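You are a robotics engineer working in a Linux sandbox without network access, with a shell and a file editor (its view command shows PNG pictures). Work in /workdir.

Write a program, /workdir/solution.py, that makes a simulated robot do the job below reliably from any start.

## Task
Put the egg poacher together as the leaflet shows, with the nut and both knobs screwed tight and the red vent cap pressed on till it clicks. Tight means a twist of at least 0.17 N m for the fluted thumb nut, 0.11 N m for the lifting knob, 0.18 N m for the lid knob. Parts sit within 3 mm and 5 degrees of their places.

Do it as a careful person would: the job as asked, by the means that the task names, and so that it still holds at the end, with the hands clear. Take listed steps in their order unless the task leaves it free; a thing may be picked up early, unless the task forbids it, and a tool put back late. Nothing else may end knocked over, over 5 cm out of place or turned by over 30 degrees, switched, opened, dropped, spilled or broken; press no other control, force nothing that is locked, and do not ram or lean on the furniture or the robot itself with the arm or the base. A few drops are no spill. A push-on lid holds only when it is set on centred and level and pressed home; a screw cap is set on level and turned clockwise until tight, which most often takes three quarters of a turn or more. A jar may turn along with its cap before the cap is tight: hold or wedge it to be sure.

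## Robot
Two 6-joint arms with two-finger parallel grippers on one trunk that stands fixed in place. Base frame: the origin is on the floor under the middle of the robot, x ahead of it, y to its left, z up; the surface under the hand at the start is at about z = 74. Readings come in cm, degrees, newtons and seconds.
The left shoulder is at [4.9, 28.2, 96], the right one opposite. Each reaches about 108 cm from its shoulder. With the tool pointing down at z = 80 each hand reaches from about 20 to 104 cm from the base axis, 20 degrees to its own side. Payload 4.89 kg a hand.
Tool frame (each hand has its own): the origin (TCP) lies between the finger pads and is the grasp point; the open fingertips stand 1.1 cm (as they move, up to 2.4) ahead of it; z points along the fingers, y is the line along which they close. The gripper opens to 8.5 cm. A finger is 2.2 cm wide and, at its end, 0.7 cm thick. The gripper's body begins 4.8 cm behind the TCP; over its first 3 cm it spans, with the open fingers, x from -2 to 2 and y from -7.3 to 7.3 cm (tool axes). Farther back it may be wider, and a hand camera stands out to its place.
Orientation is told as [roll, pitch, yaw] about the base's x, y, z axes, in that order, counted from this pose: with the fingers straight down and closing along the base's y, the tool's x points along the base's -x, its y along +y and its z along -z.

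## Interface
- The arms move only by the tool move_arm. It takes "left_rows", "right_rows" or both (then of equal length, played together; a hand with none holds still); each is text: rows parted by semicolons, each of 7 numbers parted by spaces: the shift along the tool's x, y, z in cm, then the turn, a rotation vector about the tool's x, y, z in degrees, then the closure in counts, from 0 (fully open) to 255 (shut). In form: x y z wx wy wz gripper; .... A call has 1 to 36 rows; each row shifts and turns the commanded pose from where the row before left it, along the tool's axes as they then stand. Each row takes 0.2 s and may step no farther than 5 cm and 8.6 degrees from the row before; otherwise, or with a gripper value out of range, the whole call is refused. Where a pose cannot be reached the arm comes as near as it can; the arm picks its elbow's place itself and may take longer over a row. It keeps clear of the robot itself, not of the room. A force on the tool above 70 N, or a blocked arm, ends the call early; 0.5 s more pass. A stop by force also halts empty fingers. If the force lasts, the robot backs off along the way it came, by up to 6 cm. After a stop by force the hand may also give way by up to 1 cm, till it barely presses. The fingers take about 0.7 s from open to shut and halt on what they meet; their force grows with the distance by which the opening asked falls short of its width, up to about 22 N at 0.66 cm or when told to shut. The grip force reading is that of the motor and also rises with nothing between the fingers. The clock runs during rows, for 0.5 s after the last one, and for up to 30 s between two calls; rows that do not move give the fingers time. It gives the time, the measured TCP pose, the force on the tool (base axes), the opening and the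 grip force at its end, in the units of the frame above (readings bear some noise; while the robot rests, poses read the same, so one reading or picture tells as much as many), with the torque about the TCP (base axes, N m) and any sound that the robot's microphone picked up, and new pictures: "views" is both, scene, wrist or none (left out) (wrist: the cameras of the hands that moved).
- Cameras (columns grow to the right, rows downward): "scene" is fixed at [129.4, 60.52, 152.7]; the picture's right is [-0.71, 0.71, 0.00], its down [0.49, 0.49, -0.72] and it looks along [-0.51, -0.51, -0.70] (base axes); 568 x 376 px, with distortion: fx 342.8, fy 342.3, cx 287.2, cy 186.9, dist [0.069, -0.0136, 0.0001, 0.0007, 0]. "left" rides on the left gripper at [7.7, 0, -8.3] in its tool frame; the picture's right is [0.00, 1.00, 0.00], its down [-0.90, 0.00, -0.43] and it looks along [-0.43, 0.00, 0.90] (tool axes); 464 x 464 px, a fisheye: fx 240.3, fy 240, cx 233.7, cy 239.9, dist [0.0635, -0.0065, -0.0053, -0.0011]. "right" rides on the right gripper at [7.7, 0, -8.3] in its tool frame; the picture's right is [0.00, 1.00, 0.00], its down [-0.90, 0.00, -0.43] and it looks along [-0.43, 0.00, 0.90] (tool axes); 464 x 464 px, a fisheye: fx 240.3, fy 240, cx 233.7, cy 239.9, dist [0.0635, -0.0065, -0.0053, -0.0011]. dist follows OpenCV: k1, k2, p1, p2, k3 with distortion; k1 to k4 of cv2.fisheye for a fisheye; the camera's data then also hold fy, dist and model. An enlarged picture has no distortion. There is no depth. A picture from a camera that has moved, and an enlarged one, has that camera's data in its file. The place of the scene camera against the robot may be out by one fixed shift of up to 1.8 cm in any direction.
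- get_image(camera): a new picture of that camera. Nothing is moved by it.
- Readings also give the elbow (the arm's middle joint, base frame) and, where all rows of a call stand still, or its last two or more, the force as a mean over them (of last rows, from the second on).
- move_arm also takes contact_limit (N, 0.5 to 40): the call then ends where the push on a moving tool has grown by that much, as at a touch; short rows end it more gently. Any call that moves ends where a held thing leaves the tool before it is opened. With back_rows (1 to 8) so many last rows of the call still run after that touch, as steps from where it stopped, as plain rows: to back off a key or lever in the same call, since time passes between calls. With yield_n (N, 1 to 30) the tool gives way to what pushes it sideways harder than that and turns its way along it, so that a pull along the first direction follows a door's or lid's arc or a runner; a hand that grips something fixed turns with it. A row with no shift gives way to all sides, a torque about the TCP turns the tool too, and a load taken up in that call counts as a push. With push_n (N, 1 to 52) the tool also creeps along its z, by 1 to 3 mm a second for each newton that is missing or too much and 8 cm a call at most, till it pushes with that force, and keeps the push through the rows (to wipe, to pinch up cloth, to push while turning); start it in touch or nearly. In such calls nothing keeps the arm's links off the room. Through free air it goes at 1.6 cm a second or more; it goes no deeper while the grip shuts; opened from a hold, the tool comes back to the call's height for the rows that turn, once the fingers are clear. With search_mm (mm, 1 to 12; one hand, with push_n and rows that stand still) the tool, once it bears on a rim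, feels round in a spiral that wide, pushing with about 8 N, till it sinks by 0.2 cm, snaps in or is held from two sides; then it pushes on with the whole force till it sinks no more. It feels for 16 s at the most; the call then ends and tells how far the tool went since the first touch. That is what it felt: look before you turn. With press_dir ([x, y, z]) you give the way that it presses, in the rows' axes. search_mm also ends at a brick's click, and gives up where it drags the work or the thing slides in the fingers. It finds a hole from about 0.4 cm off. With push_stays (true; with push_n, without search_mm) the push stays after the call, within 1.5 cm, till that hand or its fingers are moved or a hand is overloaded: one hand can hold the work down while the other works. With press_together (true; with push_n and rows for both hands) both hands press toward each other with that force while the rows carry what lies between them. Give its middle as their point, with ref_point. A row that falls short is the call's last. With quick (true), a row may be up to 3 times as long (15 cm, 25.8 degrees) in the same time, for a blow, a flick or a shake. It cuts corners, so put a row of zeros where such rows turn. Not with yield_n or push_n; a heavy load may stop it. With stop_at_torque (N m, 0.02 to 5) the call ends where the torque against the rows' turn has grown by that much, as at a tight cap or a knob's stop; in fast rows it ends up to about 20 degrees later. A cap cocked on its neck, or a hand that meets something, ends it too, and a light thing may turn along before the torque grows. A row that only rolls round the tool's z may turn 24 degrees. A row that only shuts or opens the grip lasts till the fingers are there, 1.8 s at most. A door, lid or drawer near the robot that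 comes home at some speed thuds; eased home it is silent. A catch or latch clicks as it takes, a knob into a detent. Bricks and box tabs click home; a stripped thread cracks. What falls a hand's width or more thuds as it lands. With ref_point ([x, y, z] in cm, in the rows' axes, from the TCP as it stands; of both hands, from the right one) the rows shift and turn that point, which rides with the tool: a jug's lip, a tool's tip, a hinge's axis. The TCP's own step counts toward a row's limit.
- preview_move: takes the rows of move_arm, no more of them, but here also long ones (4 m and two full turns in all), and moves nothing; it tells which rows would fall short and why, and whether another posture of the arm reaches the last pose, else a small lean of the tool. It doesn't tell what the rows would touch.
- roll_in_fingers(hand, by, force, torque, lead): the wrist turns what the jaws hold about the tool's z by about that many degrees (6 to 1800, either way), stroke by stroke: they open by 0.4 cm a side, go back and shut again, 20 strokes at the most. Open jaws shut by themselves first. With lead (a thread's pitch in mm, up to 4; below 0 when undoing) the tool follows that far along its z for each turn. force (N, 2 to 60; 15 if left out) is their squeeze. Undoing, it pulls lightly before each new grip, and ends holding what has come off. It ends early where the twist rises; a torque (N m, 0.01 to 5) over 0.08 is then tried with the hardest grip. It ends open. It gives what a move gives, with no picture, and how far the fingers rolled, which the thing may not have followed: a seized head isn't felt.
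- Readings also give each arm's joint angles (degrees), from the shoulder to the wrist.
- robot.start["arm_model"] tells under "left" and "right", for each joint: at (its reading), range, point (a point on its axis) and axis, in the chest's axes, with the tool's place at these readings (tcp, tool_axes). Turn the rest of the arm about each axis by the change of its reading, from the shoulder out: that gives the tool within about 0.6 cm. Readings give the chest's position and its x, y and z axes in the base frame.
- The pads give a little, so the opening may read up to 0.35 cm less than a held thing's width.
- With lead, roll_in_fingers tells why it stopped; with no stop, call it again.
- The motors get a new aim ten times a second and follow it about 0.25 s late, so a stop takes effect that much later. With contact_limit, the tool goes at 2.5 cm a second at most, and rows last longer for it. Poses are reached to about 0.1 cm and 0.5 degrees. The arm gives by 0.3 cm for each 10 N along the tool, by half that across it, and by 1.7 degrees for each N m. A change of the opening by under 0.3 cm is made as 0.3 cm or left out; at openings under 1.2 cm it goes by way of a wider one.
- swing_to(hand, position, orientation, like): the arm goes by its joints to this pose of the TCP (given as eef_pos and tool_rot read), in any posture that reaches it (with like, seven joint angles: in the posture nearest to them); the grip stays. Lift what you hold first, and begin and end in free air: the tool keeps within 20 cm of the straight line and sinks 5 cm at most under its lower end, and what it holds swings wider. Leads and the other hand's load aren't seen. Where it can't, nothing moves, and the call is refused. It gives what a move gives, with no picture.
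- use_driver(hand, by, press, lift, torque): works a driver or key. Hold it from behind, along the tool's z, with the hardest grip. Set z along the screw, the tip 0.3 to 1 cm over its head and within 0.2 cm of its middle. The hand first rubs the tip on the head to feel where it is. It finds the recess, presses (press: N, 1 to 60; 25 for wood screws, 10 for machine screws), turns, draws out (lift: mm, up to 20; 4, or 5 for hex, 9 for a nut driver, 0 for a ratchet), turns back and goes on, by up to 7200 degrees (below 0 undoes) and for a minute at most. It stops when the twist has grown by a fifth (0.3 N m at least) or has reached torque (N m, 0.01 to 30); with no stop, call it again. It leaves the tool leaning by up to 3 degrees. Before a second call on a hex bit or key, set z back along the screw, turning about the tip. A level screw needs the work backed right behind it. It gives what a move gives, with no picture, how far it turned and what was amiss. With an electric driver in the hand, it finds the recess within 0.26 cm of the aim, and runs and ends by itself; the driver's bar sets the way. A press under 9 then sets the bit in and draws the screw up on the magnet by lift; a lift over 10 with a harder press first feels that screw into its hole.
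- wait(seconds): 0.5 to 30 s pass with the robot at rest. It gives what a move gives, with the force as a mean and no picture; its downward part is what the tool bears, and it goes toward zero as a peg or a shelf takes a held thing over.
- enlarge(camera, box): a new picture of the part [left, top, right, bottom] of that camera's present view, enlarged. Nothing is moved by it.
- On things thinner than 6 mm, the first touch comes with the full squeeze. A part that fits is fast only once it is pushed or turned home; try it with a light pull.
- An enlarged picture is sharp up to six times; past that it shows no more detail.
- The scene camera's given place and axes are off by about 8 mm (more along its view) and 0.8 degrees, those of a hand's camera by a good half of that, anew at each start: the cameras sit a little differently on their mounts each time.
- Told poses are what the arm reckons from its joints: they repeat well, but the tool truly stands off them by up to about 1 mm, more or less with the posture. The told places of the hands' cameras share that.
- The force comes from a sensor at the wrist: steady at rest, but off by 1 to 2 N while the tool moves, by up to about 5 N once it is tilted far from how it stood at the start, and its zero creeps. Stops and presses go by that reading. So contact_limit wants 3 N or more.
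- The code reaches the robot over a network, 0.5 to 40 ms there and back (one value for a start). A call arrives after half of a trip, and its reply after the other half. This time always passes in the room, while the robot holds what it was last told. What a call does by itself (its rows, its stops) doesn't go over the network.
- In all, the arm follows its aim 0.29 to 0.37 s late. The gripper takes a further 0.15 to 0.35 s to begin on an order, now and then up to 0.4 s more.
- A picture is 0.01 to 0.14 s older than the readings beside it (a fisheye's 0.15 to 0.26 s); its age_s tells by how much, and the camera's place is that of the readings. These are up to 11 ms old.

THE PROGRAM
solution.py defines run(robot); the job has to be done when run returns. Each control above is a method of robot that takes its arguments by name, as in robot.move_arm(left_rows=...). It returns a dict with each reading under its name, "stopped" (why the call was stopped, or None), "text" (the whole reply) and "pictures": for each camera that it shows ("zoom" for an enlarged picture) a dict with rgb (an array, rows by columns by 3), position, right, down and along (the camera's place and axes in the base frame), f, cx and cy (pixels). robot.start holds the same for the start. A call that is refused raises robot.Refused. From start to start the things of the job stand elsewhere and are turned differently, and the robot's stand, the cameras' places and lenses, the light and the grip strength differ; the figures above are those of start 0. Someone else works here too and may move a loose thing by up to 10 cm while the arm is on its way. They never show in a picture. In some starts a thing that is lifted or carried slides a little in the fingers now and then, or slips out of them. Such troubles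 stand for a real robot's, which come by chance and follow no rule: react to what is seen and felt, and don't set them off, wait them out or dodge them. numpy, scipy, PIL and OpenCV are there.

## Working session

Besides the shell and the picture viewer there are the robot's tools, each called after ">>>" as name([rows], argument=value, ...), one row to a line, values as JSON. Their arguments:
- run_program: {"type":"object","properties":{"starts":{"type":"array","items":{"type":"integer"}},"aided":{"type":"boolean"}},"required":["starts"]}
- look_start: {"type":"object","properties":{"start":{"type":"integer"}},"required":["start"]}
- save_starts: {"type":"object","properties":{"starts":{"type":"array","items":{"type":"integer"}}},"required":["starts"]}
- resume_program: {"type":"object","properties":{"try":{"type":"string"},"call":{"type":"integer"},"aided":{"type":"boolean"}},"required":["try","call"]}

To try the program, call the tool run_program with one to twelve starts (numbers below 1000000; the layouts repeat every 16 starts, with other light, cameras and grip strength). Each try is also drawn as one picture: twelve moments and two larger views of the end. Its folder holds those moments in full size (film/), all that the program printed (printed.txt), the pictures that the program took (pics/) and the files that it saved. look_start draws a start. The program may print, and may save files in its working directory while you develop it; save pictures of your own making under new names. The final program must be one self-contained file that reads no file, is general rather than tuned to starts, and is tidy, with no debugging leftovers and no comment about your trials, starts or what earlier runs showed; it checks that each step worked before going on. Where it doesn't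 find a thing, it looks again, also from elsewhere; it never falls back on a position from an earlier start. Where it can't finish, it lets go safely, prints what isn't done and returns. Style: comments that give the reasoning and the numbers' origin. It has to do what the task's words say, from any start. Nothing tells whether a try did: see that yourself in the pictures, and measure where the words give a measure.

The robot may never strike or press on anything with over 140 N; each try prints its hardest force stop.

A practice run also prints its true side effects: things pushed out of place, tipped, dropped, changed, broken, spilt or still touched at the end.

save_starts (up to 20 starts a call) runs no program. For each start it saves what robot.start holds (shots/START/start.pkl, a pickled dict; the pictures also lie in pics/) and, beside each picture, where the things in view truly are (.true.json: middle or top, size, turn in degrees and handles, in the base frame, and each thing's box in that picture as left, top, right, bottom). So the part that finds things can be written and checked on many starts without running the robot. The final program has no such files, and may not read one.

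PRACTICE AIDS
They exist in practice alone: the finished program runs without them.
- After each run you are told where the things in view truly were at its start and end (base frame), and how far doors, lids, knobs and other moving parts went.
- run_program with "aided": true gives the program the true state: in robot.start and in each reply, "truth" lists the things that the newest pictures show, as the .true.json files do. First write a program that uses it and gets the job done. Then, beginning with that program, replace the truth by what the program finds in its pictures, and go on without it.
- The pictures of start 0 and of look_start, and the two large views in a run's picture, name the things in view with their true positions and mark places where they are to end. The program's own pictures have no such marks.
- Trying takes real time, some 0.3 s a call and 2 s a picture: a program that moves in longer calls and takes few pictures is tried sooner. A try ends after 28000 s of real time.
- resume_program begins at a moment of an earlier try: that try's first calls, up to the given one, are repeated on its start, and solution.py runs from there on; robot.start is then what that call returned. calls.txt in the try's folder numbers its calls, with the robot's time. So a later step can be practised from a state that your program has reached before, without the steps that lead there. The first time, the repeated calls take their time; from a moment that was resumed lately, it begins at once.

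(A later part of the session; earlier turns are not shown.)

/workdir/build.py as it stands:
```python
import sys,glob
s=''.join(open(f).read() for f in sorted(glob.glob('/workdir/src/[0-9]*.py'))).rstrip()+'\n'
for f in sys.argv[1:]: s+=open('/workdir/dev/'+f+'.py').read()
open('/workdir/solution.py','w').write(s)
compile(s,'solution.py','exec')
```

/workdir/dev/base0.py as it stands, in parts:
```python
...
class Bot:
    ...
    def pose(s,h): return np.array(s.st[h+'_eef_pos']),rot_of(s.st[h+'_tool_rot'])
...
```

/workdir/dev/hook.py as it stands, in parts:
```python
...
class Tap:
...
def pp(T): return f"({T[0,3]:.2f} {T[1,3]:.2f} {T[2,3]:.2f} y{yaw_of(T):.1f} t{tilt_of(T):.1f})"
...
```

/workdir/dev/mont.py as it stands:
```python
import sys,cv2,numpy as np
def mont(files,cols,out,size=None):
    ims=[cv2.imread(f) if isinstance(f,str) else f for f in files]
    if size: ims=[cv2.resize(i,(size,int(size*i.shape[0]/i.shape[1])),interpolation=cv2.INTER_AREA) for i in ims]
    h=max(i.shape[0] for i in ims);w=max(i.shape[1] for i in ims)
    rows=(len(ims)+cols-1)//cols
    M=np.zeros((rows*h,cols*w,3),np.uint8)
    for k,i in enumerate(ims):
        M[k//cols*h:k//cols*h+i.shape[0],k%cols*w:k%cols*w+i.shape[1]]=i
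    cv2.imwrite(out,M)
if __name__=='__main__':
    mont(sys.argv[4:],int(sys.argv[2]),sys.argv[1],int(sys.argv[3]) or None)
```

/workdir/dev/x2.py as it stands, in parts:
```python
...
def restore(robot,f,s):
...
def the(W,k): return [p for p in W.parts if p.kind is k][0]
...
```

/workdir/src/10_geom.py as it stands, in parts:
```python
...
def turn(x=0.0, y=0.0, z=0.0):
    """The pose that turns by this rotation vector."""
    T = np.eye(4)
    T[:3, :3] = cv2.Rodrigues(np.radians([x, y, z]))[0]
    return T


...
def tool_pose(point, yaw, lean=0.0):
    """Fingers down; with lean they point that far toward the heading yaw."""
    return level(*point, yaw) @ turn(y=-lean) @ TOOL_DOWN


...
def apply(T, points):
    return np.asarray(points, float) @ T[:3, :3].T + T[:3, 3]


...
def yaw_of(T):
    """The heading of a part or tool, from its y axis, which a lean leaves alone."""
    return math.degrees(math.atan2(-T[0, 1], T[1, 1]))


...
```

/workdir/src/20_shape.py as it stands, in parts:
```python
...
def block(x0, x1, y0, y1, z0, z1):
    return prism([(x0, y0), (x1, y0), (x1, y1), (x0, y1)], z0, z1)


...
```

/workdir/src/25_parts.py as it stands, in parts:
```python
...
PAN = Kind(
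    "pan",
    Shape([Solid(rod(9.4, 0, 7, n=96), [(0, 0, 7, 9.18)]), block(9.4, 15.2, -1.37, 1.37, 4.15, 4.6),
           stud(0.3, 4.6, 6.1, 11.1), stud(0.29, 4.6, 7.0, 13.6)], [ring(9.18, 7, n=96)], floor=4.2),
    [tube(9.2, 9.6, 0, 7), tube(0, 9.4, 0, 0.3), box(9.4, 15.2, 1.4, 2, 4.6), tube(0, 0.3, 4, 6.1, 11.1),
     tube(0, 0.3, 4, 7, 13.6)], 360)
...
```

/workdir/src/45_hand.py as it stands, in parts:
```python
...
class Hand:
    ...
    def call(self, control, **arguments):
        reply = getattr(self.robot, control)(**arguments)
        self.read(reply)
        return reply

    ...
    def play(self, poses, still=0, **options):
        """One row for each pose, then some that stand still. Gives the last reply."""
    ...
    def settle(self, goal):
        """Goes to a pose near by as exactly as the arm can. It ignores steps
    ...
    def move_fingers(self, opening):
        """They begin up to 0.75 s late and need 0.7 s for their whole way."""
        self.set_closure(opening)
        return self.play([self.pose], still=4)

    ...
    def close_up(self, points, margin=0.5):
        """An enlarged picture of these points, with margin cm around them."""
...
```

>>> run_program(starts=[14], aided=true)

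```text
start 14: the program ran to its end; ended at 300 s after 80 calls; force stops 0; side effects: none; picture: runs/009_start14/film.png
truly, at the start (base frame, cm): poacher pan middle [67.2, -4.6, 77.5], turned 91.0 degrees; pan handle middle [85.8, 1.5, 74.8], turned -77.0 degrees; three-armed trivet middle [37.7, 32.1, 76.9], turned 4.0 degrees; cup plate middle [43.9, -44.5, 74.9], turned -146.0 degrees; poaching cup middle [52.0, 6.1, 76.4], turned 169.0 degrees; poaching cup middle [52.3, 32.9, 76.4], turned -105.0 degrees; poaching cup middle [73.3, 17.3, 76.4], turned -88.0 degrees; poaching cup middle [81.1, 45.8, 76.4], turned -70.0 degrees; poacher lid middle [76.6, -38.7, 77.4], turned -168.0 degrees; finger guard middle [50.0, -6.5, 74.6], turned -161.0 degrees; fluted thumb nut middle [60.0, 40.8, 75.2], turned 67.0 degrees; lifting knob middle [61.1, 23.5, 75.2], turned 26.0 degrees; lid knob middle [65.3, -57.6, 75.5], turned -107.0 degrees; vent cap middle [56.0, 16.0, 74.8], turned -112.0 degrees; leaflet middle [34.3, -3.3, 87.3], turned 90.0 degrees
truly, at the end (base frame, cm): poacher pan middle [67.2, -4.5, 77.5], turned 91.0 degrees; pan handle middle [66.8, 11.6, 79.4], turned 91.0 degrees; three-armed trivet middle [37.7, 32.1, 76.9], turned 4.0 degrees; cup plate middle [43.9, -44.5, 74.9], turned -146.0 degrees; poaching cup middle [52.0, 6.1, 76.4], turned 169.0 degrees; poaching cup middle [52.3, 32.9, 76.4], turned -105.0 degrees; poaching cup middle [73.3, 17.3, 76.4], turned -88.0 degrees; poaching cup middle [81.1, 45.8, 76.4], turned -70.0 degrees; poacher lid middle [76.6, -38.7, 77.4], turned -168.0 degrees; finger guard middle [50.0, -6.5, 74.6], turned -161.0 degrees; fluted thumb nut middle [66.9, 6.3, 81.4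], turned 48.0 degrees; lifting knob middle [61.1, 23.5, 75.2], turned 26.0 degrees; lid knob middle [65.3, -57.6, 75.5], turned -107.0 degrees; vent cap middle [56.0, 16.0, 74.8], turned -112.0 degrees; leaflet middle [34.3, -3.3, 87.3], turned 90.0 degrees
saved cal 24
saved handle_hover 36
saved handle 44
saved nut_hover 61
saved nut_touch 67
```

```bash
cd /workdir; d=$(ls -d runs/* | tail -1); tail -n +26 $d/log.txt | cut -c1-420; ls $d
```

```text
TAKE handle left lean 12 cost 0.9180071582812671
  #25 t59.4 move_arm31  l p[85.1 4.47 81.72] r[-0.2 -11.9 -76.6] F[-0.3 1.0 0.4] T[-0.13 -0.03 0.0] op4.13 left joints allow a turn about the tool's z of: [110.0, -230.0]
  #26 t59.4 enlarge {'camera': 'left', 'box': [116, 115, 345, 344]}  
measure pre handle (84.12 9.10 73.99 y-77.3 t0.0) moved [0.01 0.08 -0.01 -0.00 0.00 -0.26] share 0.93
  #27 t60.7 move_arm3  l p[85.24 4.3 80.8] r[-0.2 -11.9 -77.7] F[-0.7 0.6 0.3] T[-0.06 -0.09 0.03] op4.13 left joints allow a turn about the tool's z of: [110.0, -230.0]
  #28 t61.7 move_arm2  l p[85.24 4.33 80.71] r[-0.2 -11.9 -77.2] F[-0.8 0.7 0.1] T[-0.07 -0.09 0.02] op4.13 left joints allow a turn about the tool's z of: [110.0, -230.0]
  #29 t63.9 move_arm8 {'contact_limit': 6} l p[85.38 3.45 76.75] r[0.4 -12.1 -77.3] F[-0.7 0.3 0.3] T[-0.02 -0.1 -0.01] op4.13 left joints allow a turn about the tool's z of: [110.0, -230.0]
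  #30 t64.9 move_arm2  l p[85.42 3.48 76.86] r[0.0 -12.3 -77.2] F[-0.6 0.5 -0.1] T[-0.05 -0.07 -0.01] op4.13 left joints allow a turn about the tool's z of: [110.0, -230.0]
  #31 t67.1 move_arm5  l p[85.43 3.49 76.87] r[-0.2 -11.9 -77.1] F[0.0 0.4 0.5] T[-0.06 -0.03 -0.01] op2.52 left joints allow a turn about the tool's z of: [110.0, -230.0]
  #32 t67.1 enlarge {'camera': 'left', 'box': [98, 124, 353, 379]}  
measure grip handle (84.20 9.14 73.99 y-77.1 t0.0) moved [-0.02 0.08 0.00 0.00 0.00 0.14] share 0.71
hold vs grip [-0.02 -0.06 -0.04 0.20 0.10 -0.01]
  #33 t69.1 move_arm7  l p[85.08 4.43 81.71] r[0.0 -12.3 -77.2] F[-0.7 0.0 -1.2] T[0.03 -0.09 -0.01] op2.52 left joints allow a turn about the tool's z of: [110.0, -230.0]
  #34 t76.8 move_arm35  l p[67.05 9.49 86.03] r[-0.2 -12.0 91.1] F[0.1 0.0 -1.5] T[-0.03 0.01 0.03] op2.52 left joints allow a turn about the tool's z of: [280.0, -60.0]
  #35 t76.8 enlarge {'camera': 'left', 'box': [100, 123, 356, 379]}  
measure held handle (67.11 3.79 83.16 y90.9 t0.5) moved [0.08 -0.01 0.01 0.32 0.46 -0.18] share 0.77
  #36 t76.8 enlarge {'camera': 'left', 'box': [46, 0, 417, 371]}  
measure base pan (67.07 -7.33 74.00 y90.8 t0.0) moved [0.07 0.18 -0.00 0.00 -0.00 -0.16] share 0.91
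SAVED handle_hover 36
  #37 t78.0 move_arm3  l p[66.83 9.42 84.41] r[-0.6 -12.2 91.2] F[-0.2 -0.4 -1.2] T[0.02 -0.02 0.02] op2.52 left joints allow a turn about the tool's z of: [280.0, -60.0]
  #38 t79.0 move_arm2  l p[66.83 9.44 84.23] r[-0.3 -12.6 90.6] F[-0.1 -0.4 -0.9] T[0.01 -0.01 0.03] op2.52 left joints allow a turn about the tool's z of: [280.0, -60.0]
  #39 t80.0 move_arm2  l p[66.84 9.45 84.39] r[-0.6 -12.2 91.2] F[0.1 -0.2 -1.5] T[0.03 0.0 0.03] op2.52 left joints allow a turn about the tool's z of: [280.0, -60.0]
  #40 t81.0 move_arm2  l p[66.83 9.48 84.32] r[-0.6 -12.2 91.2] F[0.3 -0.1 -1.5] T[-0.01 0.03 0.04] op2.52 left joints allow a turn about the tool's z of: [280.0, -60.0]
  #41 t87.7 move_arm30 {'contact_limit': 4.0} l p[66.84 9.52 81.39] r[-0.6 -12.2 91.2] F[-0.2 -0.9 -1.1] T[-0.04 0.0 0.04] op2.52 left joints allow a turn about the tool's z of: [280.0, -60.0] | stopped in row 30 (left hand): the force on the tool changed by as much as was asked; the commanded pose now lies on the row's line, as far along as the tool got
LOWERED; part vs goal [0.07 -0.01 -0.10 -0.07 0.16 0.08]
  #42 t89.8 move_arm5  l p[66.84 9.52 81.39] r[-0.6 -12.2 91.2] F[0.0 -0.2 0.1] T[0.01 0.0 0.05] op4.13 left joints allow a turn about the tool's z of: [280.0, -60.0]
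  #43 t92.2 move_arm9  l p[66.86 9.51 86.47] r[-0.6 -12.2 91.2] F[-0.4 -0.4 -0.3] T[0.04 -0.07 0.0] op4.13 left joints allow a turn about the tool's z of: [280.0, -60.0]
  #44 t92.2 enlarge {'camera': 'left', 'box': [122, 108, 340, 326]}  
measure after handle (66.91 3.83 78.60 y90.8 t3.0) moved [-0.00 0.01 0.10 0.26 2.88 -0.14] share 0.86
SAVED handle 44
TAKE nut left lean 0 cost 0.3630362947206202
  #45 t96.8 move_arm19  l p[60.01 40.77 82.39] r[0.5 0.0 -0.4] F[-0.4 -0.3 -0.1] T[0.03 -0.07 0.01] op4.13 left joints allow a turn about the tool's z of: [160.0, -180.0]
  #46 t96.8 enlarge {'camera': 'left', 'box': [191, 203, 269, 281]}  
measure pre nut (59.98 40.92 73.99 y66.8 t0.0) moved [0.11 0.06 -0.01 0.00 -0.00 -0.24] share 0.62
  #47 t98.0 move_arm3  l p[59.95 40.9 81.25] r[-0.3 0.1 -0.9] F[-0.4 -0.1 0.2] T[0.01 -0.07 0.02] op4.13 left joints allow a turn about the tool's z of: [160.0, -190.0]
  #48 t99.0 move_arm2  l p[60.06 40.94 81.13] r[0.4 -0.1 -0.4] F[-0.3 -0.1 0.3] T[0.01 -0.06 0.0] op4.13 left joints allow a turn about the tool's z of: [160.0, -180.0]
  #49 t100.0 move_arm2  l p[59.96 40.88 81.25] r[-0.3 0.0 -0.9] F[-0.5 0.0 0.1] T[0.0 -0.07 0.0] op4.13 left joints allow a turn about the tool's z of: [160.0, -190.0]
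  #50 t101.0 move_arm2  l p[59.9 40.98 81.24] r[-0.3 0.0 -0.9] F[-0.5 -0.2 -0.1] T[0.03 -0.08 -0.01] op4.13 left joints allow a turn about the tool's z of: [160.0, -190.0]
  #51 t103.5 move_arm9 {'contact_limit': 6} l p[60.02 40.97 77.21] r[0.4 -0.1 -0.9] F[-0.9 0.3 0.2] T[-0.06 -0.15 0.02] op4.13 left joints allow a turn about the tool's z of: [160.0, -180.0]
  #52 t104.5 move_arm2  l p[60.0 40.92 77.2] r[-0.3 0.0 -0.4] F[-0.3 0.2 0.2] T[-0.03 -0.06 0.02] op4.13 left joints allow a turn about the tool's z of: [160.0, -180.0]
  #53 t105.5 move_arm2  l p[60.0 40.92 77.2] r[0.4 -0.1 -0.9] F[-0.6 0.1 0.1] T[-0.02 -0.09 0.01] op4.13 left joints allow a turn about the tool's z of: [160.0, -180.0]
  #54 t106.5 move_arm2  l p[59.97 40.91 77.17] r[0.1 0.3 -0.9] F[-0.5 0.0 0.1] T[-0.01 -0.07 0.01] op4.13 left joints allow a turn about the tool's z of: [160.0, -190.0]
  #55 t107.5 move_arm2  l p[59.97 40.91 77.17] r[-0.5 -0.1 -0.4] F[-0.7 -0.1 -0.1] T[0.0 -0.09 0.02] op4.13 left joints allow a turn about the tool's z of: [160.0, -180.0]
  #56 t109.7 move_arm5  l p[59.97 40.91 77.18] r[-0.5 -0.1 -0.4] F[-0.5 -0.1 0.1] T[0.02 -0.08 0.02] op2.47 left joints allow a turn about the tool's z of: [160.0, -180.0]
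  #57 t109.7 enlarge {'camera': 'left', 'box': [191, 248, 269, 326]}  
measure grip nut (59.99 40.98 73.99 y66.8 t0.0) moved [0.05 0.02 -0.01 0.00 0.00 0.09] share 0.38
hold vs grip [0.02 -0.07 0.02 0.50 -0.10 -0.25]
  #58 t111.7 move_arm7  l p[59.96 40.9 82.27] r[0.0 0.2 -0.9] F[-1.1 0.8 -0.7] T[-0.1 -0.17 0.0] op2.47 left joints allow a turn about the tool's z of: [160.0, -190.0]
  #59 t116.1 move_arm18  l p[66.85 6.2 86.8] r[-0.2 -0.2 -21.3] F[-0.8 0.6 -0.4] T[-0.1 -0.13 0.0] op2.47 left joints allow a turn about the tool's z of: [170.0, -170.0]
  #60 t116.1 enlarge {'camera': 'left', 'box': [192, 248, 270, 326]}  
measure held nut (66.88 6.30 83.58 y44.7 t0.2) moved [0.00 0.03 -0.03 -0.07 0.17 -1.23] share 0.52
  #61 t116.1 enlarge {'camera': 'left', 'box': [153, 188, 268, 303]}  
measure base pan (67.17 -7.24 74.00 y90.8 t0.0) moved [0.09 -0.10 -0.00 -0.00 0.00 -0.06] share 0.64
SAVED nut_hover 61
  #62 t117.6 move_arm4  l p[66.91 6.24 84.75] r[-0.2 -0.1 -20.3] F[-0.3 -0.4 -0.2] T[0.07 -0.05 0.02] op2.47 left joints allow a turn about the tool's z of: [170.0, -170.0]
  #63 t118.6 move_arm2  l p[67.01 6.33 84.61] r[-0.2 -0.1 -20.3] F[-0.5 -0.5 -0.4] T[0.06 -0.07 0.01] op2.47 left joints allow a turn about the tool's z of: [170.0, -170.0]
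  #64 t119.6 move_arm2  l p[66.96 6.22 84.59] r[-0.7 -0.2 -20.3] F[-0.4 -0.3 -0.5] T[0.05 -0.04 0.02] op2.47 left joints allow a turn about the tool's z of: [170.0, -170.0]
  #65 t120.6 move_arm2  l p[66.93 6.21 84.7] r[0.0 -0.1 -20.3] F[-0.4 -0.3 -0.8] T[0.01 -0.06 0.0] op2.47 left joints allow a turn about the tool's z of: [170.0, -170.0]
  #66 t121.6 move_arm2  l p[67.03 6.3 84.56] r[-0.7 -0.2 -20.3] F[-0.3 -0.6 -0.5] T[0.06 -0.04 0.01] op2.47 left joints allow a turn about the tool's z of: [170.0, -170.0]
  #67 t123.5 move_arm15 {'contact_limit': 4.0} l p[67.04 6.29 84.06] r[-0.7 -0.2 -20.2] F[-0.3 0.1 -0.2] T[0.01 -0.08 0.02] op2.47 left joints allow a turn about the tool's z of: [170.0, -170.0] | stopped in row 7 (left hand): the force on the tool changed by as much as was asked; the commanded pose now lies on the row's line, as far along as the tool got
LOWERED; part vs goal [0.05 -0.05 0.64 -0.25 0.31 0.05]
SAVED nut_touch 67
  #68 t123.5 enlarge {'camera': 'left', 'box': [173, 222, 282, 331]}  
  #69 t152.4 roll_in_fingers {'hand': 'left', 'by': 360, 'lead': 1.0, 'torque': 0.25} l p[66.98 6.33 84.0] r[-1.2 0.1 -20.0] F[-0.5 -0.3 0.0] T[0.05 -0.07 0.0] op3.6 fingers rolled: 360.0 | strokes: 4
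  #70 t152.4 enlarge {'camera': 'left', 'box': [173, 224, 282, 333]}  
  #71 t182.1 roll_in_fingers {'hand': 'left', 'by': 360, 'lead': 1.0, 'torque': 0.25} l p[67.0 6.34 83.88] r[-1.6 0.0 -20.2] F[0.0 0.0 0.4] T[0.0 -0.01 0.0] op3.67 fingers rolled: 360.0 | strokes: 4
  #72 t182.1 enlarge {'camera': 'left', 'box': [172, 224, 282, 334]}  
  #73 t211.5 roll_in_fingers {'hand': 'left', 'by': 360, 'lead': 1.0, 'torque': 0.25} l p[67.07 6.31 83.74] r[-2.1 0.1 -20.0] F[-0.8 -0.1 0.2] T[0.01 -0.1 0.01] op3.6 fingers rolled: 360.0 | strokes: 4
  #74 t211.5 enlarge {'camera': 'left', 'box': [171, 224, 282, 335]}  
  #75 t241.5 roll_in_fingers {'hand': 'left', 'by': 360, 'lead': 1.0, 'torque': 0.25} l p[67.04 6.35 83.62] r[-2.5 0.1 -19.8] F[-0.7 -0.5 -0.1] T[0.08 -0.11 0.0] op3.6 fingers rolled: 360.0 | strokes: 4
  #76 t241.5 enlarge {'camera': 'left', 'box': [171, 226, 282, 337]}  
  #77 t271.0 roll_in_fingers {'hand': 'left', 'by': 360, 'lead': 1.0, 'torque': 0.25} l p[67.04 6.38 83.48] r[-3.1 0.2 -20.0] F[-0.4 -0.2 0.1] T[0.05 -0.06 0.0] op3.6 fingers rolled: 360.0 | strokes: 4
  #78 t271.0 enlarge {'camera': 'left', 'box': [170, 227, 282, 339]}  
  #79 t300.4 roll_in_fingers {'hand': 'left', 'by': 360, 'lead': 1.0, 'torque': 0.25} l p[66.99 6.41 83.36] r[-3.8 0.4 -19.8] F[-0.3 0.3 0.5] T[-0.03 -0.06 0.0] op3.6 fingers rolled: 360.0 | strokes: 4
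  #80 t300.4 enlarge {'camera': 'left', 'box': [169, 229, 281, 341]}  
calls.txt
film
film.png
log.txt
ov_026_pre.jpg
ov_032_grip.jpg
ov_035_held.jpg
ov_036_base.jpg
ov_044_after.jpg
ov_046_pre.jpg
ov_057_grip.jpg
ov_060_held.jpg
ov_061_base.jpg
pics
printed.txt
solution.py
state_cal.pkl
state_handle.pkl
state_handle_hover.pkl
state_nut_hover.pkl
state_nut_touch.pkl
```

```bash
cd /workdir/runs/009_start14; python3 ../../dev/mont.py ../../pics/m.png 4 400 ov_*.jpg pics/068_zoom.png pics/072_zoom.png pics/080_zoom.png
```

```text
[ WARN:0@0.026] global loadsave.cpp:275 findDecoder imread_('pics/068_zoom.png'): can't open/read file: check file path/integrity
[ WARN:0@0.026] global loadsave.cpp:275 findDecoder imread_('pics/072_zoom.png'): can't open/read file: check file path/integrity
[ WARN:0@0.026] global loadsave.cpp:275 findDecoder imread_('pics/080_zoom.png'): can't open/read file: check file path/integrity
Traceback (most recent call last):
  File "/workdir/runs/009_start14/../../dev/mont.py", line 12, in <module>
    mont(sys.argv[4:],int(sys.argv[2]),sys.argv[1],int(sys.argv[3]) or None)
    ~~~~^^^^^^^^^^^^^^^^^^^^^^^^^^^^^^^^^^^^^^^^^^^^^^^^^^^^^^^^^^^^^^^^^^^^
  File "/workdir/runs/009_start14/../../dev/mont.py", line 4, in mont
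    if size: ims=[cv2.resize(i,(size,int(size*i.shape[0]/i.shape[1])),interpolation=cv2.INTER_AREA) for i in ims]
                                              ^^^^^^^
AttributeError: 'NoneType' object has no attribute 'shape'
```

View /workdir/pics/m.png

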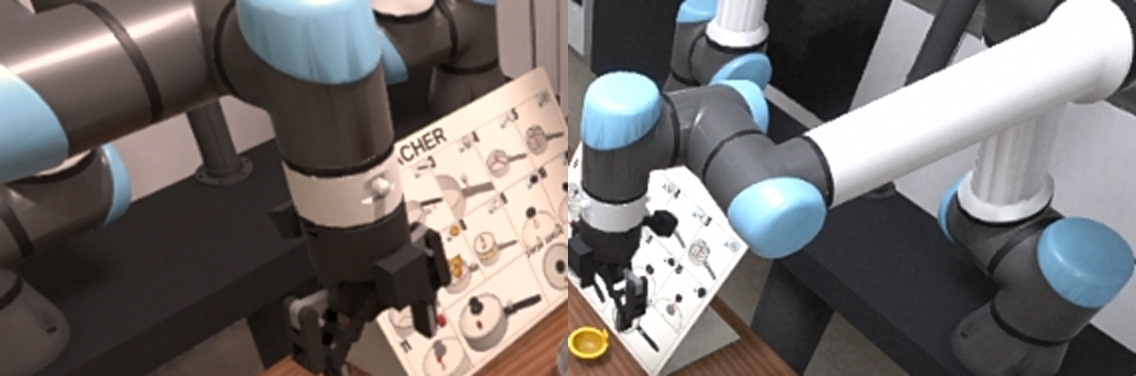

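```bash
cd /workdir/runs/009_start14; ls pics | grep png | tr '\n' ' '; python3 ../../dev/mont.py ../../pics/m.png 4 400 ov_*.jpg $(ls pics/*zoom.png | tail -7 | sed -n '1p;3p;7p')
```

```text
000_left.png 000_right.png 000_scene.png 007_zoom.png 009_zoom.png 012_zoom.png 014_zoom.png 017_zoom.png 021_zoom.png 024_zoom.png 026_zoom.png 029_zoom.png 031_zoom.png 034_zoom.png 041_zoom.png 045_zoom.png 046_zoom.png 055_zoom.png 058_zoom.png 071_zoom.png 075_zoom.png 076_zoom.png 084_zoom.png 087_zoom.png 090_zoom.png 093_zoom.png 096_zoom.png 099_zoom.png 102_zoom.png 
```

View /workdir/pics/m.png

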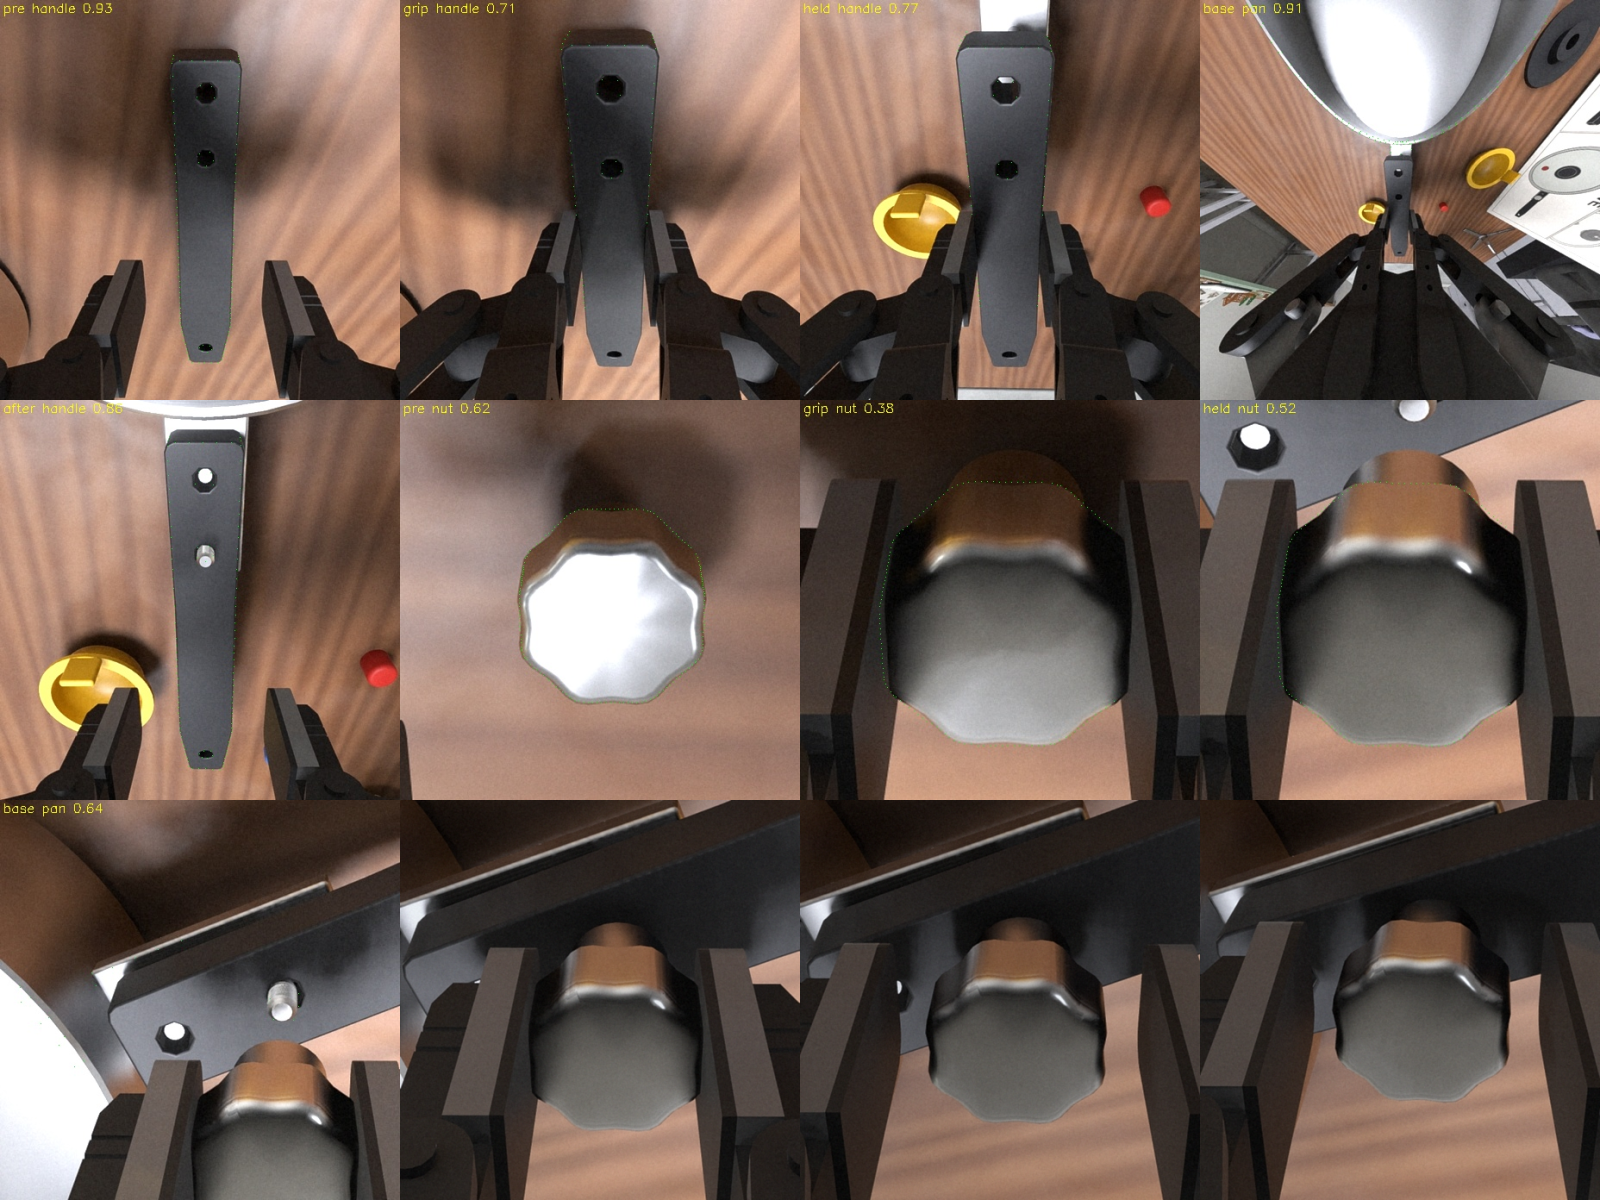

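```bash
cd /workdir; tail -3 runs/009_start14/calls.txt; sed -n '/^def measure/,/^def run/p' dev/x2.py | head -n -1 > dev/xl.py; cat > dev/x3.py <<'E'
def run(robot):
    global TAP
    TAP=robot=Tap(robot)
    W=restore(robot,'009_start14/state_nut_touch.pkl',14)
    hand=W.hands[0];pan=the(W,PAN)
    print(pp(pan.pose))
    axis=hand.pose.copy()
    z=hand.pose[2,3]
    def at(a,z): T=axis@turn(z=a);T[2,3]=z;return T
    a0=0
    for k in range(12):
        # stroke
        n=6
        r=hand.play([hand.pose@turn(z=22.5*(i+1)) for i in range(n)],push_n=5,stop_at_torque=0.1)
        print(k,'z',hand.pose[2,3],'T',hand.torque,'F',hand.force,r['stopped'])
        if r['stopped']: break
        z=hand.pose[2,3]
        hand.move_fingers(3.6)
        hand.play([at(135-22.5*(i+1),z) for i in range(n)])
        hand.move_fingers(0)
    for k in range(10):
        r=hand.play([hand.pose@turn(z=3)],still=2)
        print('slow',yaw_of(hand.pose),'T',hand.torque,'F',hand.force,[l for l in r['text'].split('\n') if 'sound' in l or 'mean' in l])
        if abs(hand.torque[2])>0.45: break
    hand.close_up(apply(pan.pose,block(12,15,-1.5,1.5,6,9)))
E
python3 build.py hook xl x3
```

```text
78 271.0 s enlarge
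79 300.4 s roll_in_fingers
80 300.4 s enlarge
```

>>> resume_program(try="009_start14", call=67, aided=true)

```text
start 14: the program ran to its end; ended at 189 s after 37 calls; force stops 0; side effects: po handle is still touched; po nut is still touched; picture: runs/010_start14/film.png
truly, at the start (base frame, cm): poacher pan middle [67.2, -4.6, 77.5], turned 91.0 degrees; pan handle middle [85.8, 1.5, 74.8], turned -77.0 degrees; three-armed trivet middle [37.7, 32.1, 76.9], turned 4.0 degrees; cup plate middle [43.9, -44.5, 74.9], turned -146.0 degrees; poaching cup middle [52.0, 6.1, 76.4], turned 169.0 degrees; poaching cup middle [52.3, 32.9, 76.4], turned -105.0 degrees; poaching cup middle [73.3, 17.3, 76.4], turned -88.0 degrees; poaching cup middle [81.1, 45.8, 76.4], turned -70.0 degrees; poacher lid middle [76.6, -38.7, 77.4], turned -168.0 degrees; finger guard middle [50.0, -6.5, 74.6], turned -161.0 degrees; fluted thumb nut middle [60.0, 40.8, 75.2], turned 67.0 degrees; lifting knob middle [61.1, 23.5, 75.2], turned 26.0 degrees; lid knob middle [65.3, -57.6, 75.5], turned -107.0 degrees; vent cap middle [56.0, 16.0, 74.8], turned -112.0 degrees; leaflet middle [34.3, -3.3, 87.3], turned 90.0 degrees
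truly, at the end (base frame, cm): poacher pan middle [67.2, -4.5, 77.5], turned 91.0 degrees; pan handle middle [66.9, 11.5, 79.3], turned 91.0 degrees; three-armed trivet middle [37.7, 32.1, 76.9], turned 4.0 degrees; cup plate middle [43.9, -44.5, 74.9], turned -146.0 degrees; poaching cup middle [52.0, 6.1, 76.4], turned 169.0 degrees; poaching cup middle [52.3, 32.9, 76.4], turned -105.0 degrees; poaching cup middle [73.3, 17.3, 76.4], turned -88.0 degrees; poaching cup middle [81.1, 45.8, 76.4], turned -70.0 degrees; poacher lid middle [76.6, -38.7, 77.4], turned -168.0 degrees; finger guard middle [50.0, -6.5, 74.6], turned -161.0 degrees; fluted thumb nut middle [67.0, 6.2, 81.8], turned -107.0 degrees; lifting knob middle [61.1, 23.5, 75.2], turned 26.0 degrees; lid knob middle [65.3, -57.6, 75.5], turned -107.0 degrees; vent cap middle [56.0, 16.0, 74.8], turned -112.0 degrees; leaflet middle [34.3, -3.3, 87.3], turned 90.0 degrees
(67.17 -7.24 74.00 y90.8 t0.0)
0 z 84.03 T [0.02 0.02 0.06] F [-1.   0.5  3.7] None
1 z 83.79 T [0.   0.03 0.02] F [-2.2  0.4  7.2] None
2 z 83.49 T [0.17 0.07 0.04] F [-2.7 -0.5  4.7] None
3 z 83.21 T [ 0.05 -0.04  0.02] F [-1.8  0.1  4.5] None
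4 z 82.97 T [ 0.03 -0.12  0.03] F [1.  1.9 4.1] None
5 z 82.74 T [ 0.24 -0.08  0.04] F [2.  1.  4.1] None
6 z 82.64 T [ 0.01 -0.13 -0.01] F [-1.1 -0.1  0.8] stopped in row 3 (left hand): the torque grew by the amount asked; the commanded pose is now the measured one
slow -57.105236024959595 T [ 0.02 -0.11  0.03] F [-0.2 -0.1  0.1] ['left_mean force: [-0.36, 0.3, 0.17]', 'right_mean force: [0.17, -0.58, -0.54]']
slow -60.2052360249596 T [-0.04 -0.12  0.04] F [-0.4  0.4  0.1] ['left_mean force: [-0.33, 0.22, -0.06]', 'right_mean force: [0.18, -0.57, -0.53]']
slow -63.1052360249596 T [ 0.12 -0.09  0.03] F [-0.2 -0.8 -0.2] ['left_mean force: [-0.05, -0.4, -0.06]', 'right_mean force: [0.18, -0.5, -0.56]']
slow -66.00523602495959 T [ 0.   -0.07  0.03] F [-0.1  0.1 -0.1] ['left_mean force: [-0.27, 0.07, -0.15]', 'right_mean force: [0.17, -0.47, -0.59]']
slow -69.10523602495958 T [ 0.   -0.1   0.05] F [-0.3  0.1  0.2] ['left_mean force: [-0.29, -0.06, -0.12]', 'right_mean force: [0.18, -0.49, -0.57]']
slow -72.00418878169131 T [ 0.04 -0.1   0.04] F [-0.3 -0.3 -0.3] ['left_mean force: [-0.22, -0.32, -0.18]', 'right_mean force: [0.18, -0.48, -0.54]']
slow -75.10488687971603 T [ 0.01 -0.09  0.01] F [1.5 1.8 0. ] ['left_mean force: [1.02, 0.94, -0.07]', 'right_mean force: [0.21, -0.47, -0.55]']
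slow -78.00488687971604 T [ 0.   -0.13  0.03] F [-0.4  0.1  0.1] ['left_mean force: [0.11, 0.3, -0.11]', 'right_mean force: [0.23, -0.41, -0.56]']
slow -80.90488687971605 T [ 0.1  -0.08  0.04] F [ 0.  -0.7 -0.1] ['left_mean force: [0.13, -0.54, 0.05]', 'right_mean force: [0.18, -0.44, -0.59]']
slow -84.0047122382459 T [0.2  0.05 0.06] F [ 0.5 -1.4 -0.4] ['left_mean force: [0.26, -0.94, -0.09]', 'right_mean force: [0.19, -0.49, -0.61]']
```

```bash
cd /workdir; d=$(ls -d runs/* | tail -1); sed 's/left joints allow a turn about the tool.s z of//' $d/log.txt | cut -c1-330 | tail -32; ls $d
```

```text
  #6 t136.2 move_arm6 {'push_n': 5, 'stop_at_torque': 0.1} l p[67.0 6.31 83.79] r[0.7 -0.2 -155.3] F[-2.2 0.4 7.2] T[0.0 0.03 0.02] op2.47 : [40.0, -310.0]
  #7 t138.7 move_arm5  l p[67.0 6.32 83.8] r[0.7 -0.2 -155.3] F[-0.2 -0.1 0.3] T[0.03 -0.03 0.0] op3.6 : [40.0, -310.0]
  #8 t140.5 move_arm6  l p[67.09 6.27 83.53] r[-0.8 -0.5 -19.9] F[-0.1 0.1 -0.1] T[-0.02 -0.02 0.01] op3.6 : [170.0, -170.0]
  #9 t142.5 move_arm5  l p[67.1 6.3 83.55] r[-0.8 -0.5 -19.9] F[0.7 1.5 0.5] T[0.04 0.01 0.03] op2.47 : [170.0, -170.0]
  #10 t144.4 move_arm6 {'push_n': 5, 'stop_at_torque': 0.1} l p[67.04 6.29 83.49] r[0.4 -0.4 -155.0] F[-2.7 -0.5 4.7] T[0.17 0.07 0.04] op2.47 : [40.0, -310.0]
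  #11 t146.9 move_arm5  l p[67.02 6.29 83.48] r[0.4 -0.4 -155.1] F[-0.6 -0.1 0.2] T[0.02 -0.08 0.02] op3.6 : [40.0, -310.0]
  #12 t148.8 move_arm6  l p[67.11 6.33 83.28] r[-1.0 -0.6 -20.0] F[-0.4 -0.1 -0.2] T[0.02 -0.06 0.01] op3.6 : [170.0, -170.0]
  #13 t150.8 move_arm5  l p[67.1 6.32 83.28] r[-1.0 -0.6 -20.0] F[-0.9 -1.2 0.2] T[0.06 -0.1 0.01] op2.45 : [170.0, -170.0]
  #14 t153.2 move_arm6 {'push_n': 5, 'stop_at_torque': 0.1} l p[67.12 6.33 83.21] r[0.9 -0.4 -155.1] F[-1.8 0.1 4.5] T[0.05 -0.04 0.02] op2.45 : [40.0, -310.0]
  #15 t155.8 move_arm5  l p[67.12 6.33 83.21] r[0.9 -0.4 -155.0] F[-0.3 0.0 -0.3] T[0.01 -0.06 -0.01] op3.6 : [40.0, -310.0]
  #16 t157.6 move_arm6  l p[67.02 6.29 83.03] r[-0.7 -0.5 -20.1] F[-0.4 -0.3 -0.1] T[0.06 -0.07 0.02] op3.6 : [170.0, -170.0]
  #17 t159.8 move_arm5  l p[67.05 6.34 83.04] r[-0.6 -0.5 -20.1] F[0.6 2.3 0.2] T[0.08 -0.08 0.02] op2.45 : [170.0, -170.0]
  #18 t161.8 move_arm6 {'push_n': 5, 'stop_at_torque': 0.1} l p[67.12 6.33 82.97] r[0.7 -0.2 -155.4] F[1.0 1.9 4.1] T[0.03 -0.12 0.03] op2.45 : [40.0, -310.0]
  #19 t164.2 move_arm5  l p[67.13 6.33 82.98] r[0.7 -0.2 -155.4] F[-1.0 -0.1 -0.2] T[0.02 -0.16 0.0] op3.6 : [30.0, -310.0]
  #20 t166.1 move_arm6  l p[66.98 6.25 82.78] r[-0.8 -0.4 -20.0] F[-0.4 0.2 -0.5] T[-0.04 -0.07 -0.01] op3.6 : [170.0, -170.0]
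  #21 t168.1 move_arm5  l p[66.99 6.28 82.81] r[-0.8 -0.4 -20.0] F[-0.2 1.5 1.3] T[-0.02 -0.14 0.01] op2.45 : [170.0, -170.0]
  #22 t170.0 move_arm6 {'push_n': 5, 'stop_at_torque': 0.1} l p[67.09 6.26 82.74] r[0.6 -0.4 -155.1] F[2.0 1.0 4.1] T[0.24 -0.08 0.04] op2.45 : [40.0, -310.0]
  #23 t172.5 move_arm5  l p[67.09 6.26 82.74] r[0.6 -0.4 -155.1] F[-0.8 -0.5 0.2] T[0.07 -0.14 0.01] op3.55 : [40.0, -310.0]
  #24 t174.3 move_arm6  l p[66.89 6.27 82.6] r[-1.1 -0.4 -20.1] F[-0.5 -0.4 0.8] T[0.01 -0.05 0.01] op3.6 : [170.0, -170.0]
  #25 t176.3 move_arm5  l p[66.92 6.29 82.64] r[-1.1 -0.4 -20.1] F[-0.3 0.4 2.8] T[0.05 -0.08 -0.01] op2.45 : [170.0, -170.0]
  #26 t177.4 move_arm6 {'push_n': 5, 'stop_at_torque': 0.1} l p[66.97 6.41 82.64] r[-0.5 -0.6 -54.0] F[-1.1 -0.1 0.8] T[0.01 -0.13 -0.01] op2.45 : [140.0, -210.0] | stopped in row 3 (left hand): the torque grew by the amount asked; the commanded pose is now the measured one
  #27 t178.7 move_arm3  l p[66.98 6.42 82.64] r[-0.5 -0.6 -57.1] F[-0.2 -0.1 0.1] T[0.02 -0.11 0.03] op2.45 : [130.0, -210.0]
  #28 t179.8 move_arm3  l p[66.99 6.42 82.64] r[-0.5 -0.6 -60.2] F[-0.4 0.4 0.1] T[-0.04 -0.12 0.04] op2.45 : [130.0, -210.0]
  #29 t181.1 move_arm3  l p[66.99 6.42 82.64] r[-0.5 -0.6 -63.1] F[-0.2 -0.8 -0.2] T[0.12 -0.09 0.03] op2.45 : [130.0, -220.0]
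  #30 t182.3 move_arm3  l p[67.0 6.43 82.64] r[-0.5 -0.6 -66.0] F[-0.1 0.1 -0.1] T[0.0 -0.07 0.03] op2.45 : [120.0, -220.0]
  #31 t183.5 move_arm3  l p[67.01 6.43 82.64] r[-0.5 -0.6 -69.1] F[-0.3 0.1 0.2] T[0.0 -0.1 0.05] op2.45 : [120.0, -220.0]
  #32 t184.7 move_arm3  l p[67.02 6.43 82.64] r[-0.4 -0.6 -72.0] F[-0.3 -0.3 -0.3] T[0.04 -0.1 0.04] op2.45 : [120.0, -220.0]
  #33 t185.9 move_arm3  l p[66.99 6.43 82.64] r[-0.4 -0.7 -75.1] F[1.5 1.8 0.0] T[0.01 -0.09 0.01] op2.45 : [120.0, -230.0]
  #34 t187.1 move_arm3  l p[66.99 6.44 82.64] r[-0.4 -0.7 -78.0] F[-0.4 0.1 0.1] T[0.0 -0.13 0.03] op2.45 : [110.0, -230.0]
  #35 t188.3 move_arm3  l p[67.0 6.44 82.64] r[-0.4 -0.7 -80.9] F[0.0 -0.7 -0.1] T[0.1 -0.08 0.04] op2.45 : [110.0, -230.0]
  #36 t189.5 move_arm3  l p[67.01 6.44 82.64] r[-0.3 -0.9 -84.0] F[0.5 -1.4 -0.4] T[0.2 0.05 0.06] op2.45 : [110.0, -240.0]
  #37 t189.5 enlarge {'camera': 'left', 'box': [176, 241, 286, 351]}  
calls.txt
film
film.png
log.txt
pics
printed.txt
solution.py
```

```bash
cd /workdir; d=runs/010_start14; sed 's/left joints allow a turn about the tool.s z of//' $d/log.txt | cut -c1-330 | head -6; cat > dev/x3.py <<'E'
def run(robot):
    global TAP
    TAP=robot=Tap(robot)
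    W=restore(robot,'009_start14/state_nut_touch.pkl',14)
    hand=W.hands[0];pan=the(W,PAN)
    hand.closure=150;hand.part=None
    T=hand.pose.copy();T[:3,:3]=tool_pose((0,0,0),yaw_of(T))[:3,:3];T[:2,3]=apply(pan.pose,[13.6,0,0])[:2]
    hand.settle(T)
    t0=time.time()
    r=hand.call('roll_in_fingers',hand=hand.name,by=720,lead=1.0,torque=0.25)
    print(r['text'][-600:], time.time()-t0)
    hand.move_fingers(0)
    for k in range(14):
        r=hand.play([hand.pose@turn(z=3)],still=2)
        print('slow',round(yaw_of(hand.pose),1),'T',hand.torque,'F',hand.force,[l for l in r['text'].split('\n') if 'sound' in l])
        if abs(hand.torque[2])>0.9: break
    hand.close_up(apply(pan.pose,block(12,15,-1.5,1.5,6,9)))
E
python3 build.py hook xl x3
```

```text
  #1 t124.5 wait {'seconds': 0.5}  
  #2 t126.9 move_arm6 {'push_n': 5, 'stop_at_torque': 0.1} l p[66.98 6.29 84.03] r[0.2 -0.5 -155.2] F[-1.0 0.5 3.7] T[0.02 0.02 0.06] op2.47 : [40.0, -310.0]
  #3 t129.5 move_arm5  l p[66.98 6.29 84.03] r[0.2 -0.5 -155.2] F[-0.2 0.1 -0.3] T[-0.01 -0.02 0.03] op3.6 : [40.0, -310.0]
  #4 t131.3 move_arm6  l p[67.08 6.33 83.85] r[-1.0 -0.6 -20.0] F[-0.8 -0.2 0.2] T[0.04 -0.14 0.02] op3.6 : [170.0, -170.0]
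  #5 t133.3 move_arm5  l p[67.08 6.3 83.87] r[-1.0 -0.6 -20.0] F[-0.9 -1.9 0.1] T[0.06 -0.11 0.01] op2.47 : [170.0, -170.0]
  #6 t136.2 move_arm6 {'push_n': 5, 'stop_at_torque': 0.1} l p[67.0 6.31 83.79] r[0.7 -0.2 -155.3] F[-2.2 0.4 7.2] T[0.0 0.03 0.02] op2.47 : [40.0, -310.0]
```

>>> resume_program(try="009_start14", call=80)

```text
start 14: the program ran to its end; ended at 339 s after 20 calls; force stops 0; side effects: po nut is still touched; picture: runs/011_start14/film.png
truly, at the start (base frame, cm): poacher pan middle [67.2, -4.6, 77.5], turned 91.0 degrees; pan handle middle [85.8, 1.5, 74.8], turned -77.0 degrees; three-armed trivet middle [37.7, 32.1, 76.9], turned 4.0 degrees; cup plate middle [43.9, -44.5, 74.9], turned -146.0 degrees; poaching cup middle [52.0, 6.1, 76.4], turned 169.0 degrees; poaching cup middle [52.3, 32.9, 76.4], turned -105.0 degrees; poaching cup middle [73.3, 17.3, 76.4], turned -88.0 degrees; poaching cup middle [81.1, 45.8, 76.4], turned -70.0 degrees; poacher lid middle [76.6, -38.7, 77.4], turned -168.0 degrees; finger guard middle [50.0, -6.5, 74.6], turned -161.0 degrees; fluted thumb nut middle [60.0, 40.8, 75.2], turned 67.0 degrees; lifting knob middle [61.1, 23.5, 75.2], turned 26.0 degrees; lid knob middle [65.3, -57.6, 75.5], turned -107.0 degrees; vent cap middle [56.0, 16.0, 74.8], turned -112.0 degrees; leaflet middle [34.3, -3.3, 87.3], turned 90.0 degrees
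truly, at the end (base frame, cm): poacher pan middle [67.2, -4.4, 77.5], turned 91.0 degrees; pan handle middle [66.9, 11.6, 79.4], turned 91.0 degrees; three-armed trivet middle [37.7, 32.1, 76.9], turned 4.0 degrees; cup plate middle [43.9, -44.5, 74.9], turned -146.0 degrees; poaching cup middle [52.0, 6.1, 76.4], turned 169.0 degrees; poaching cup middle [52.3, 32.9, 76.4], turned -105.0 degrees; poaching cup middle [73.3, 17.3, 76.4], turned -88.0 degrees; poaching cup middle [81.1, 45.8, 76.4], turned -70.0 degrees; poacher lid middle [76.6, -38.7, 77.4], turned -168.0 degrees; finger guard middle [50.0, -6.5, 74.6], turned -161.0 degrees; fluted thumb nut middle [66.9, 6.3, 81.4], turned 35.0 degrees; lifting knob middle [61.1, 23.5, 75.2], turned 26.0 degrees; lid knob middle [65.3, -57.6, 75.5], turned -107.0 degrees; vent cap middle [56.0, 16.0, 74.8], turned -112.0 degrees; leaflet middle [34.3, -3.3, 87.3], turned 90.0 degrees
 [19.4, 38.8, 0.0, 84.5, 123.1, 89.9, 9.0]
left_elbow: [30.91, 32.5, 129.09]
right_eef_pos: [48.06, -58.03, 111.99]
right_tool_rot: [0.1, -0.1, 0.3]
right_contact_force: [-0.8, 0.1, 0.0]
right_mean force: [-0.62, 0.14, 0.33]
right_wrist_torque: [-0.03, -0.11, -0.01]
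right_opening: 8.52
right_grip_force: 0.0
right_joint angles: [-38.3, -8.4, 0.0, 101.1, 92.7, 89.8, -38.5]
right_elbow: [1.61, -37.61, 138.0]
chest position: [-0.0, -0.0, 96.0]
chest axes: [[1.0, 0.0, 0.0], [0.0, 1.0, 0.0], [0.0, 0.0, 1.0]]
fingers rolled: 40.0
strokes: 2
stopped: the twist at the wrist rose to the torque asked for 16.574353218078613
slow -13.1 T [ 0.15 -0.13  0.13] F [-0.5 -0.2 -0.4] []
slow -16.1 T [ 0.11 -0.11  0.16] F [-0.4  0.   0.3] []
slow -19.1 T [ 0.06 -0.06  0.23] F [-0.2 -0.2  0.1] []
slow -22.3 T [-0.15  0.    0.2 ] F [-0.4 -0.1 -0.4] []
slow -25.3 T [-0.16 -0.1   0.18] F [-1.   0.  -0.2] []
slow -28.3 T [ 0.16 -0.14  0.21] F [-0.4  0.1 -0.2] []
slow -31.4 T [-0.17 -0.01  0.22] F [-0.4  0.4 -0.1] []
slow -34.2 T [ 0.04 -0.13  0.29] F [-0.8 -0.1  0.3] []
slow -37.1 T [ 0.01 -0.02  0.26] F [-0.3 -0.1 -0.2] []
slow -40.1 T [ 0.02 -0.08  0.2 ] F [-0.9 -1.1 -0.2] []
slow -43.1 T [ 0.07 -0.13  0.21] F [-0.5  0.1 -0.4] []
slow -46.1 T [ 0.08 -0.08  0.22] F [-1.  -0.9  0.5] []
slow -49.0 T [-0.05  0.03  0.22] F [ 0.1  0.1 -0.1] []
slow -52.0 T [-0.05 -0.03  0.28] F [ 0.1 -0.2 -0.3] []
```

```bash
cd /workdir; d=$(ls -d runs/* | tail -1); sed 's/left joints allow a turn about the tool.s z of//' $d/log.txt | cut -c1-430 | head -9
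```

```text
  #1 t301.4 wait {'seconds': 0.5}  
  #2 t302.6 move_arm3  l p[67.04 6.41 83.35] r[-0.2 -0.2 -19.7] F[-0.3 0.0 0.4] T[-0.02 -0.04 0.0] op3.6 : [170.0, -170.0]
  #3 t303.6 move_arm2  l p[66.96 6.34 83.36] r[0.1 0.2 -19.7] F[-0.7 -0.1 0.1] T[-0.01 -0.09 0.0] op3.6 : [170.0, -170.0]
  #4 t319.5 roll_in_fingers {'hand': 'left', 'by': 720, 'lead': 1.0, 'torque': 0.25} l p[66.93 6.33 83.35] r[0.0 0.2 -10.4] F[0.0 0.5 0.0] T[-0.08 -0.01 0.01] op3.6 fingers rolled: 40.0 | strokes: 2 | stopped: the twist at the wrist rose to the torque asked for
  #5 t321.7 move_arm5  l p[66.93 6.33 83.36] r[0.0 0.2 -10.4] F[0.0 -0.5 -0.1] T[0.1 -0.1 -0.07] op2.47 : [180.0, -160.0]
  #6 t322.9 move_arm3  l p[66.93 6.33 83.35] r[0.0 0.2 -13.1] F[-0.5 -0.2 -0.4] T[0.15 -0.13 0.13] op2.47 : [180.0, -170.0]
  #7 t324.1 move_arm3  l p[66.93 6.33 83.35] r[0.0 0.2 -16.1] F[-0.4 0.0 0.3] T[0.11 -0.11 0.16] op2.47 : [170.0, -170.0]
  #8 t325.3 move_arm3  l p[66.94 6.33 83.35] r[0.0 0.2 -19.1] F[-0.2 -0.2 0.1] T[0.06 -0.06 0.23] op2.47 : [170.0, -170.0]
  #9 t326.5 move_arm3  l p[66.93 6.32 83.35] r[0.1 0.2 -22.3] F[-0.4 -0.1 -0.4] T[-0.15 0.0 0.2] op2.47 : [170.0, -170.0]
```

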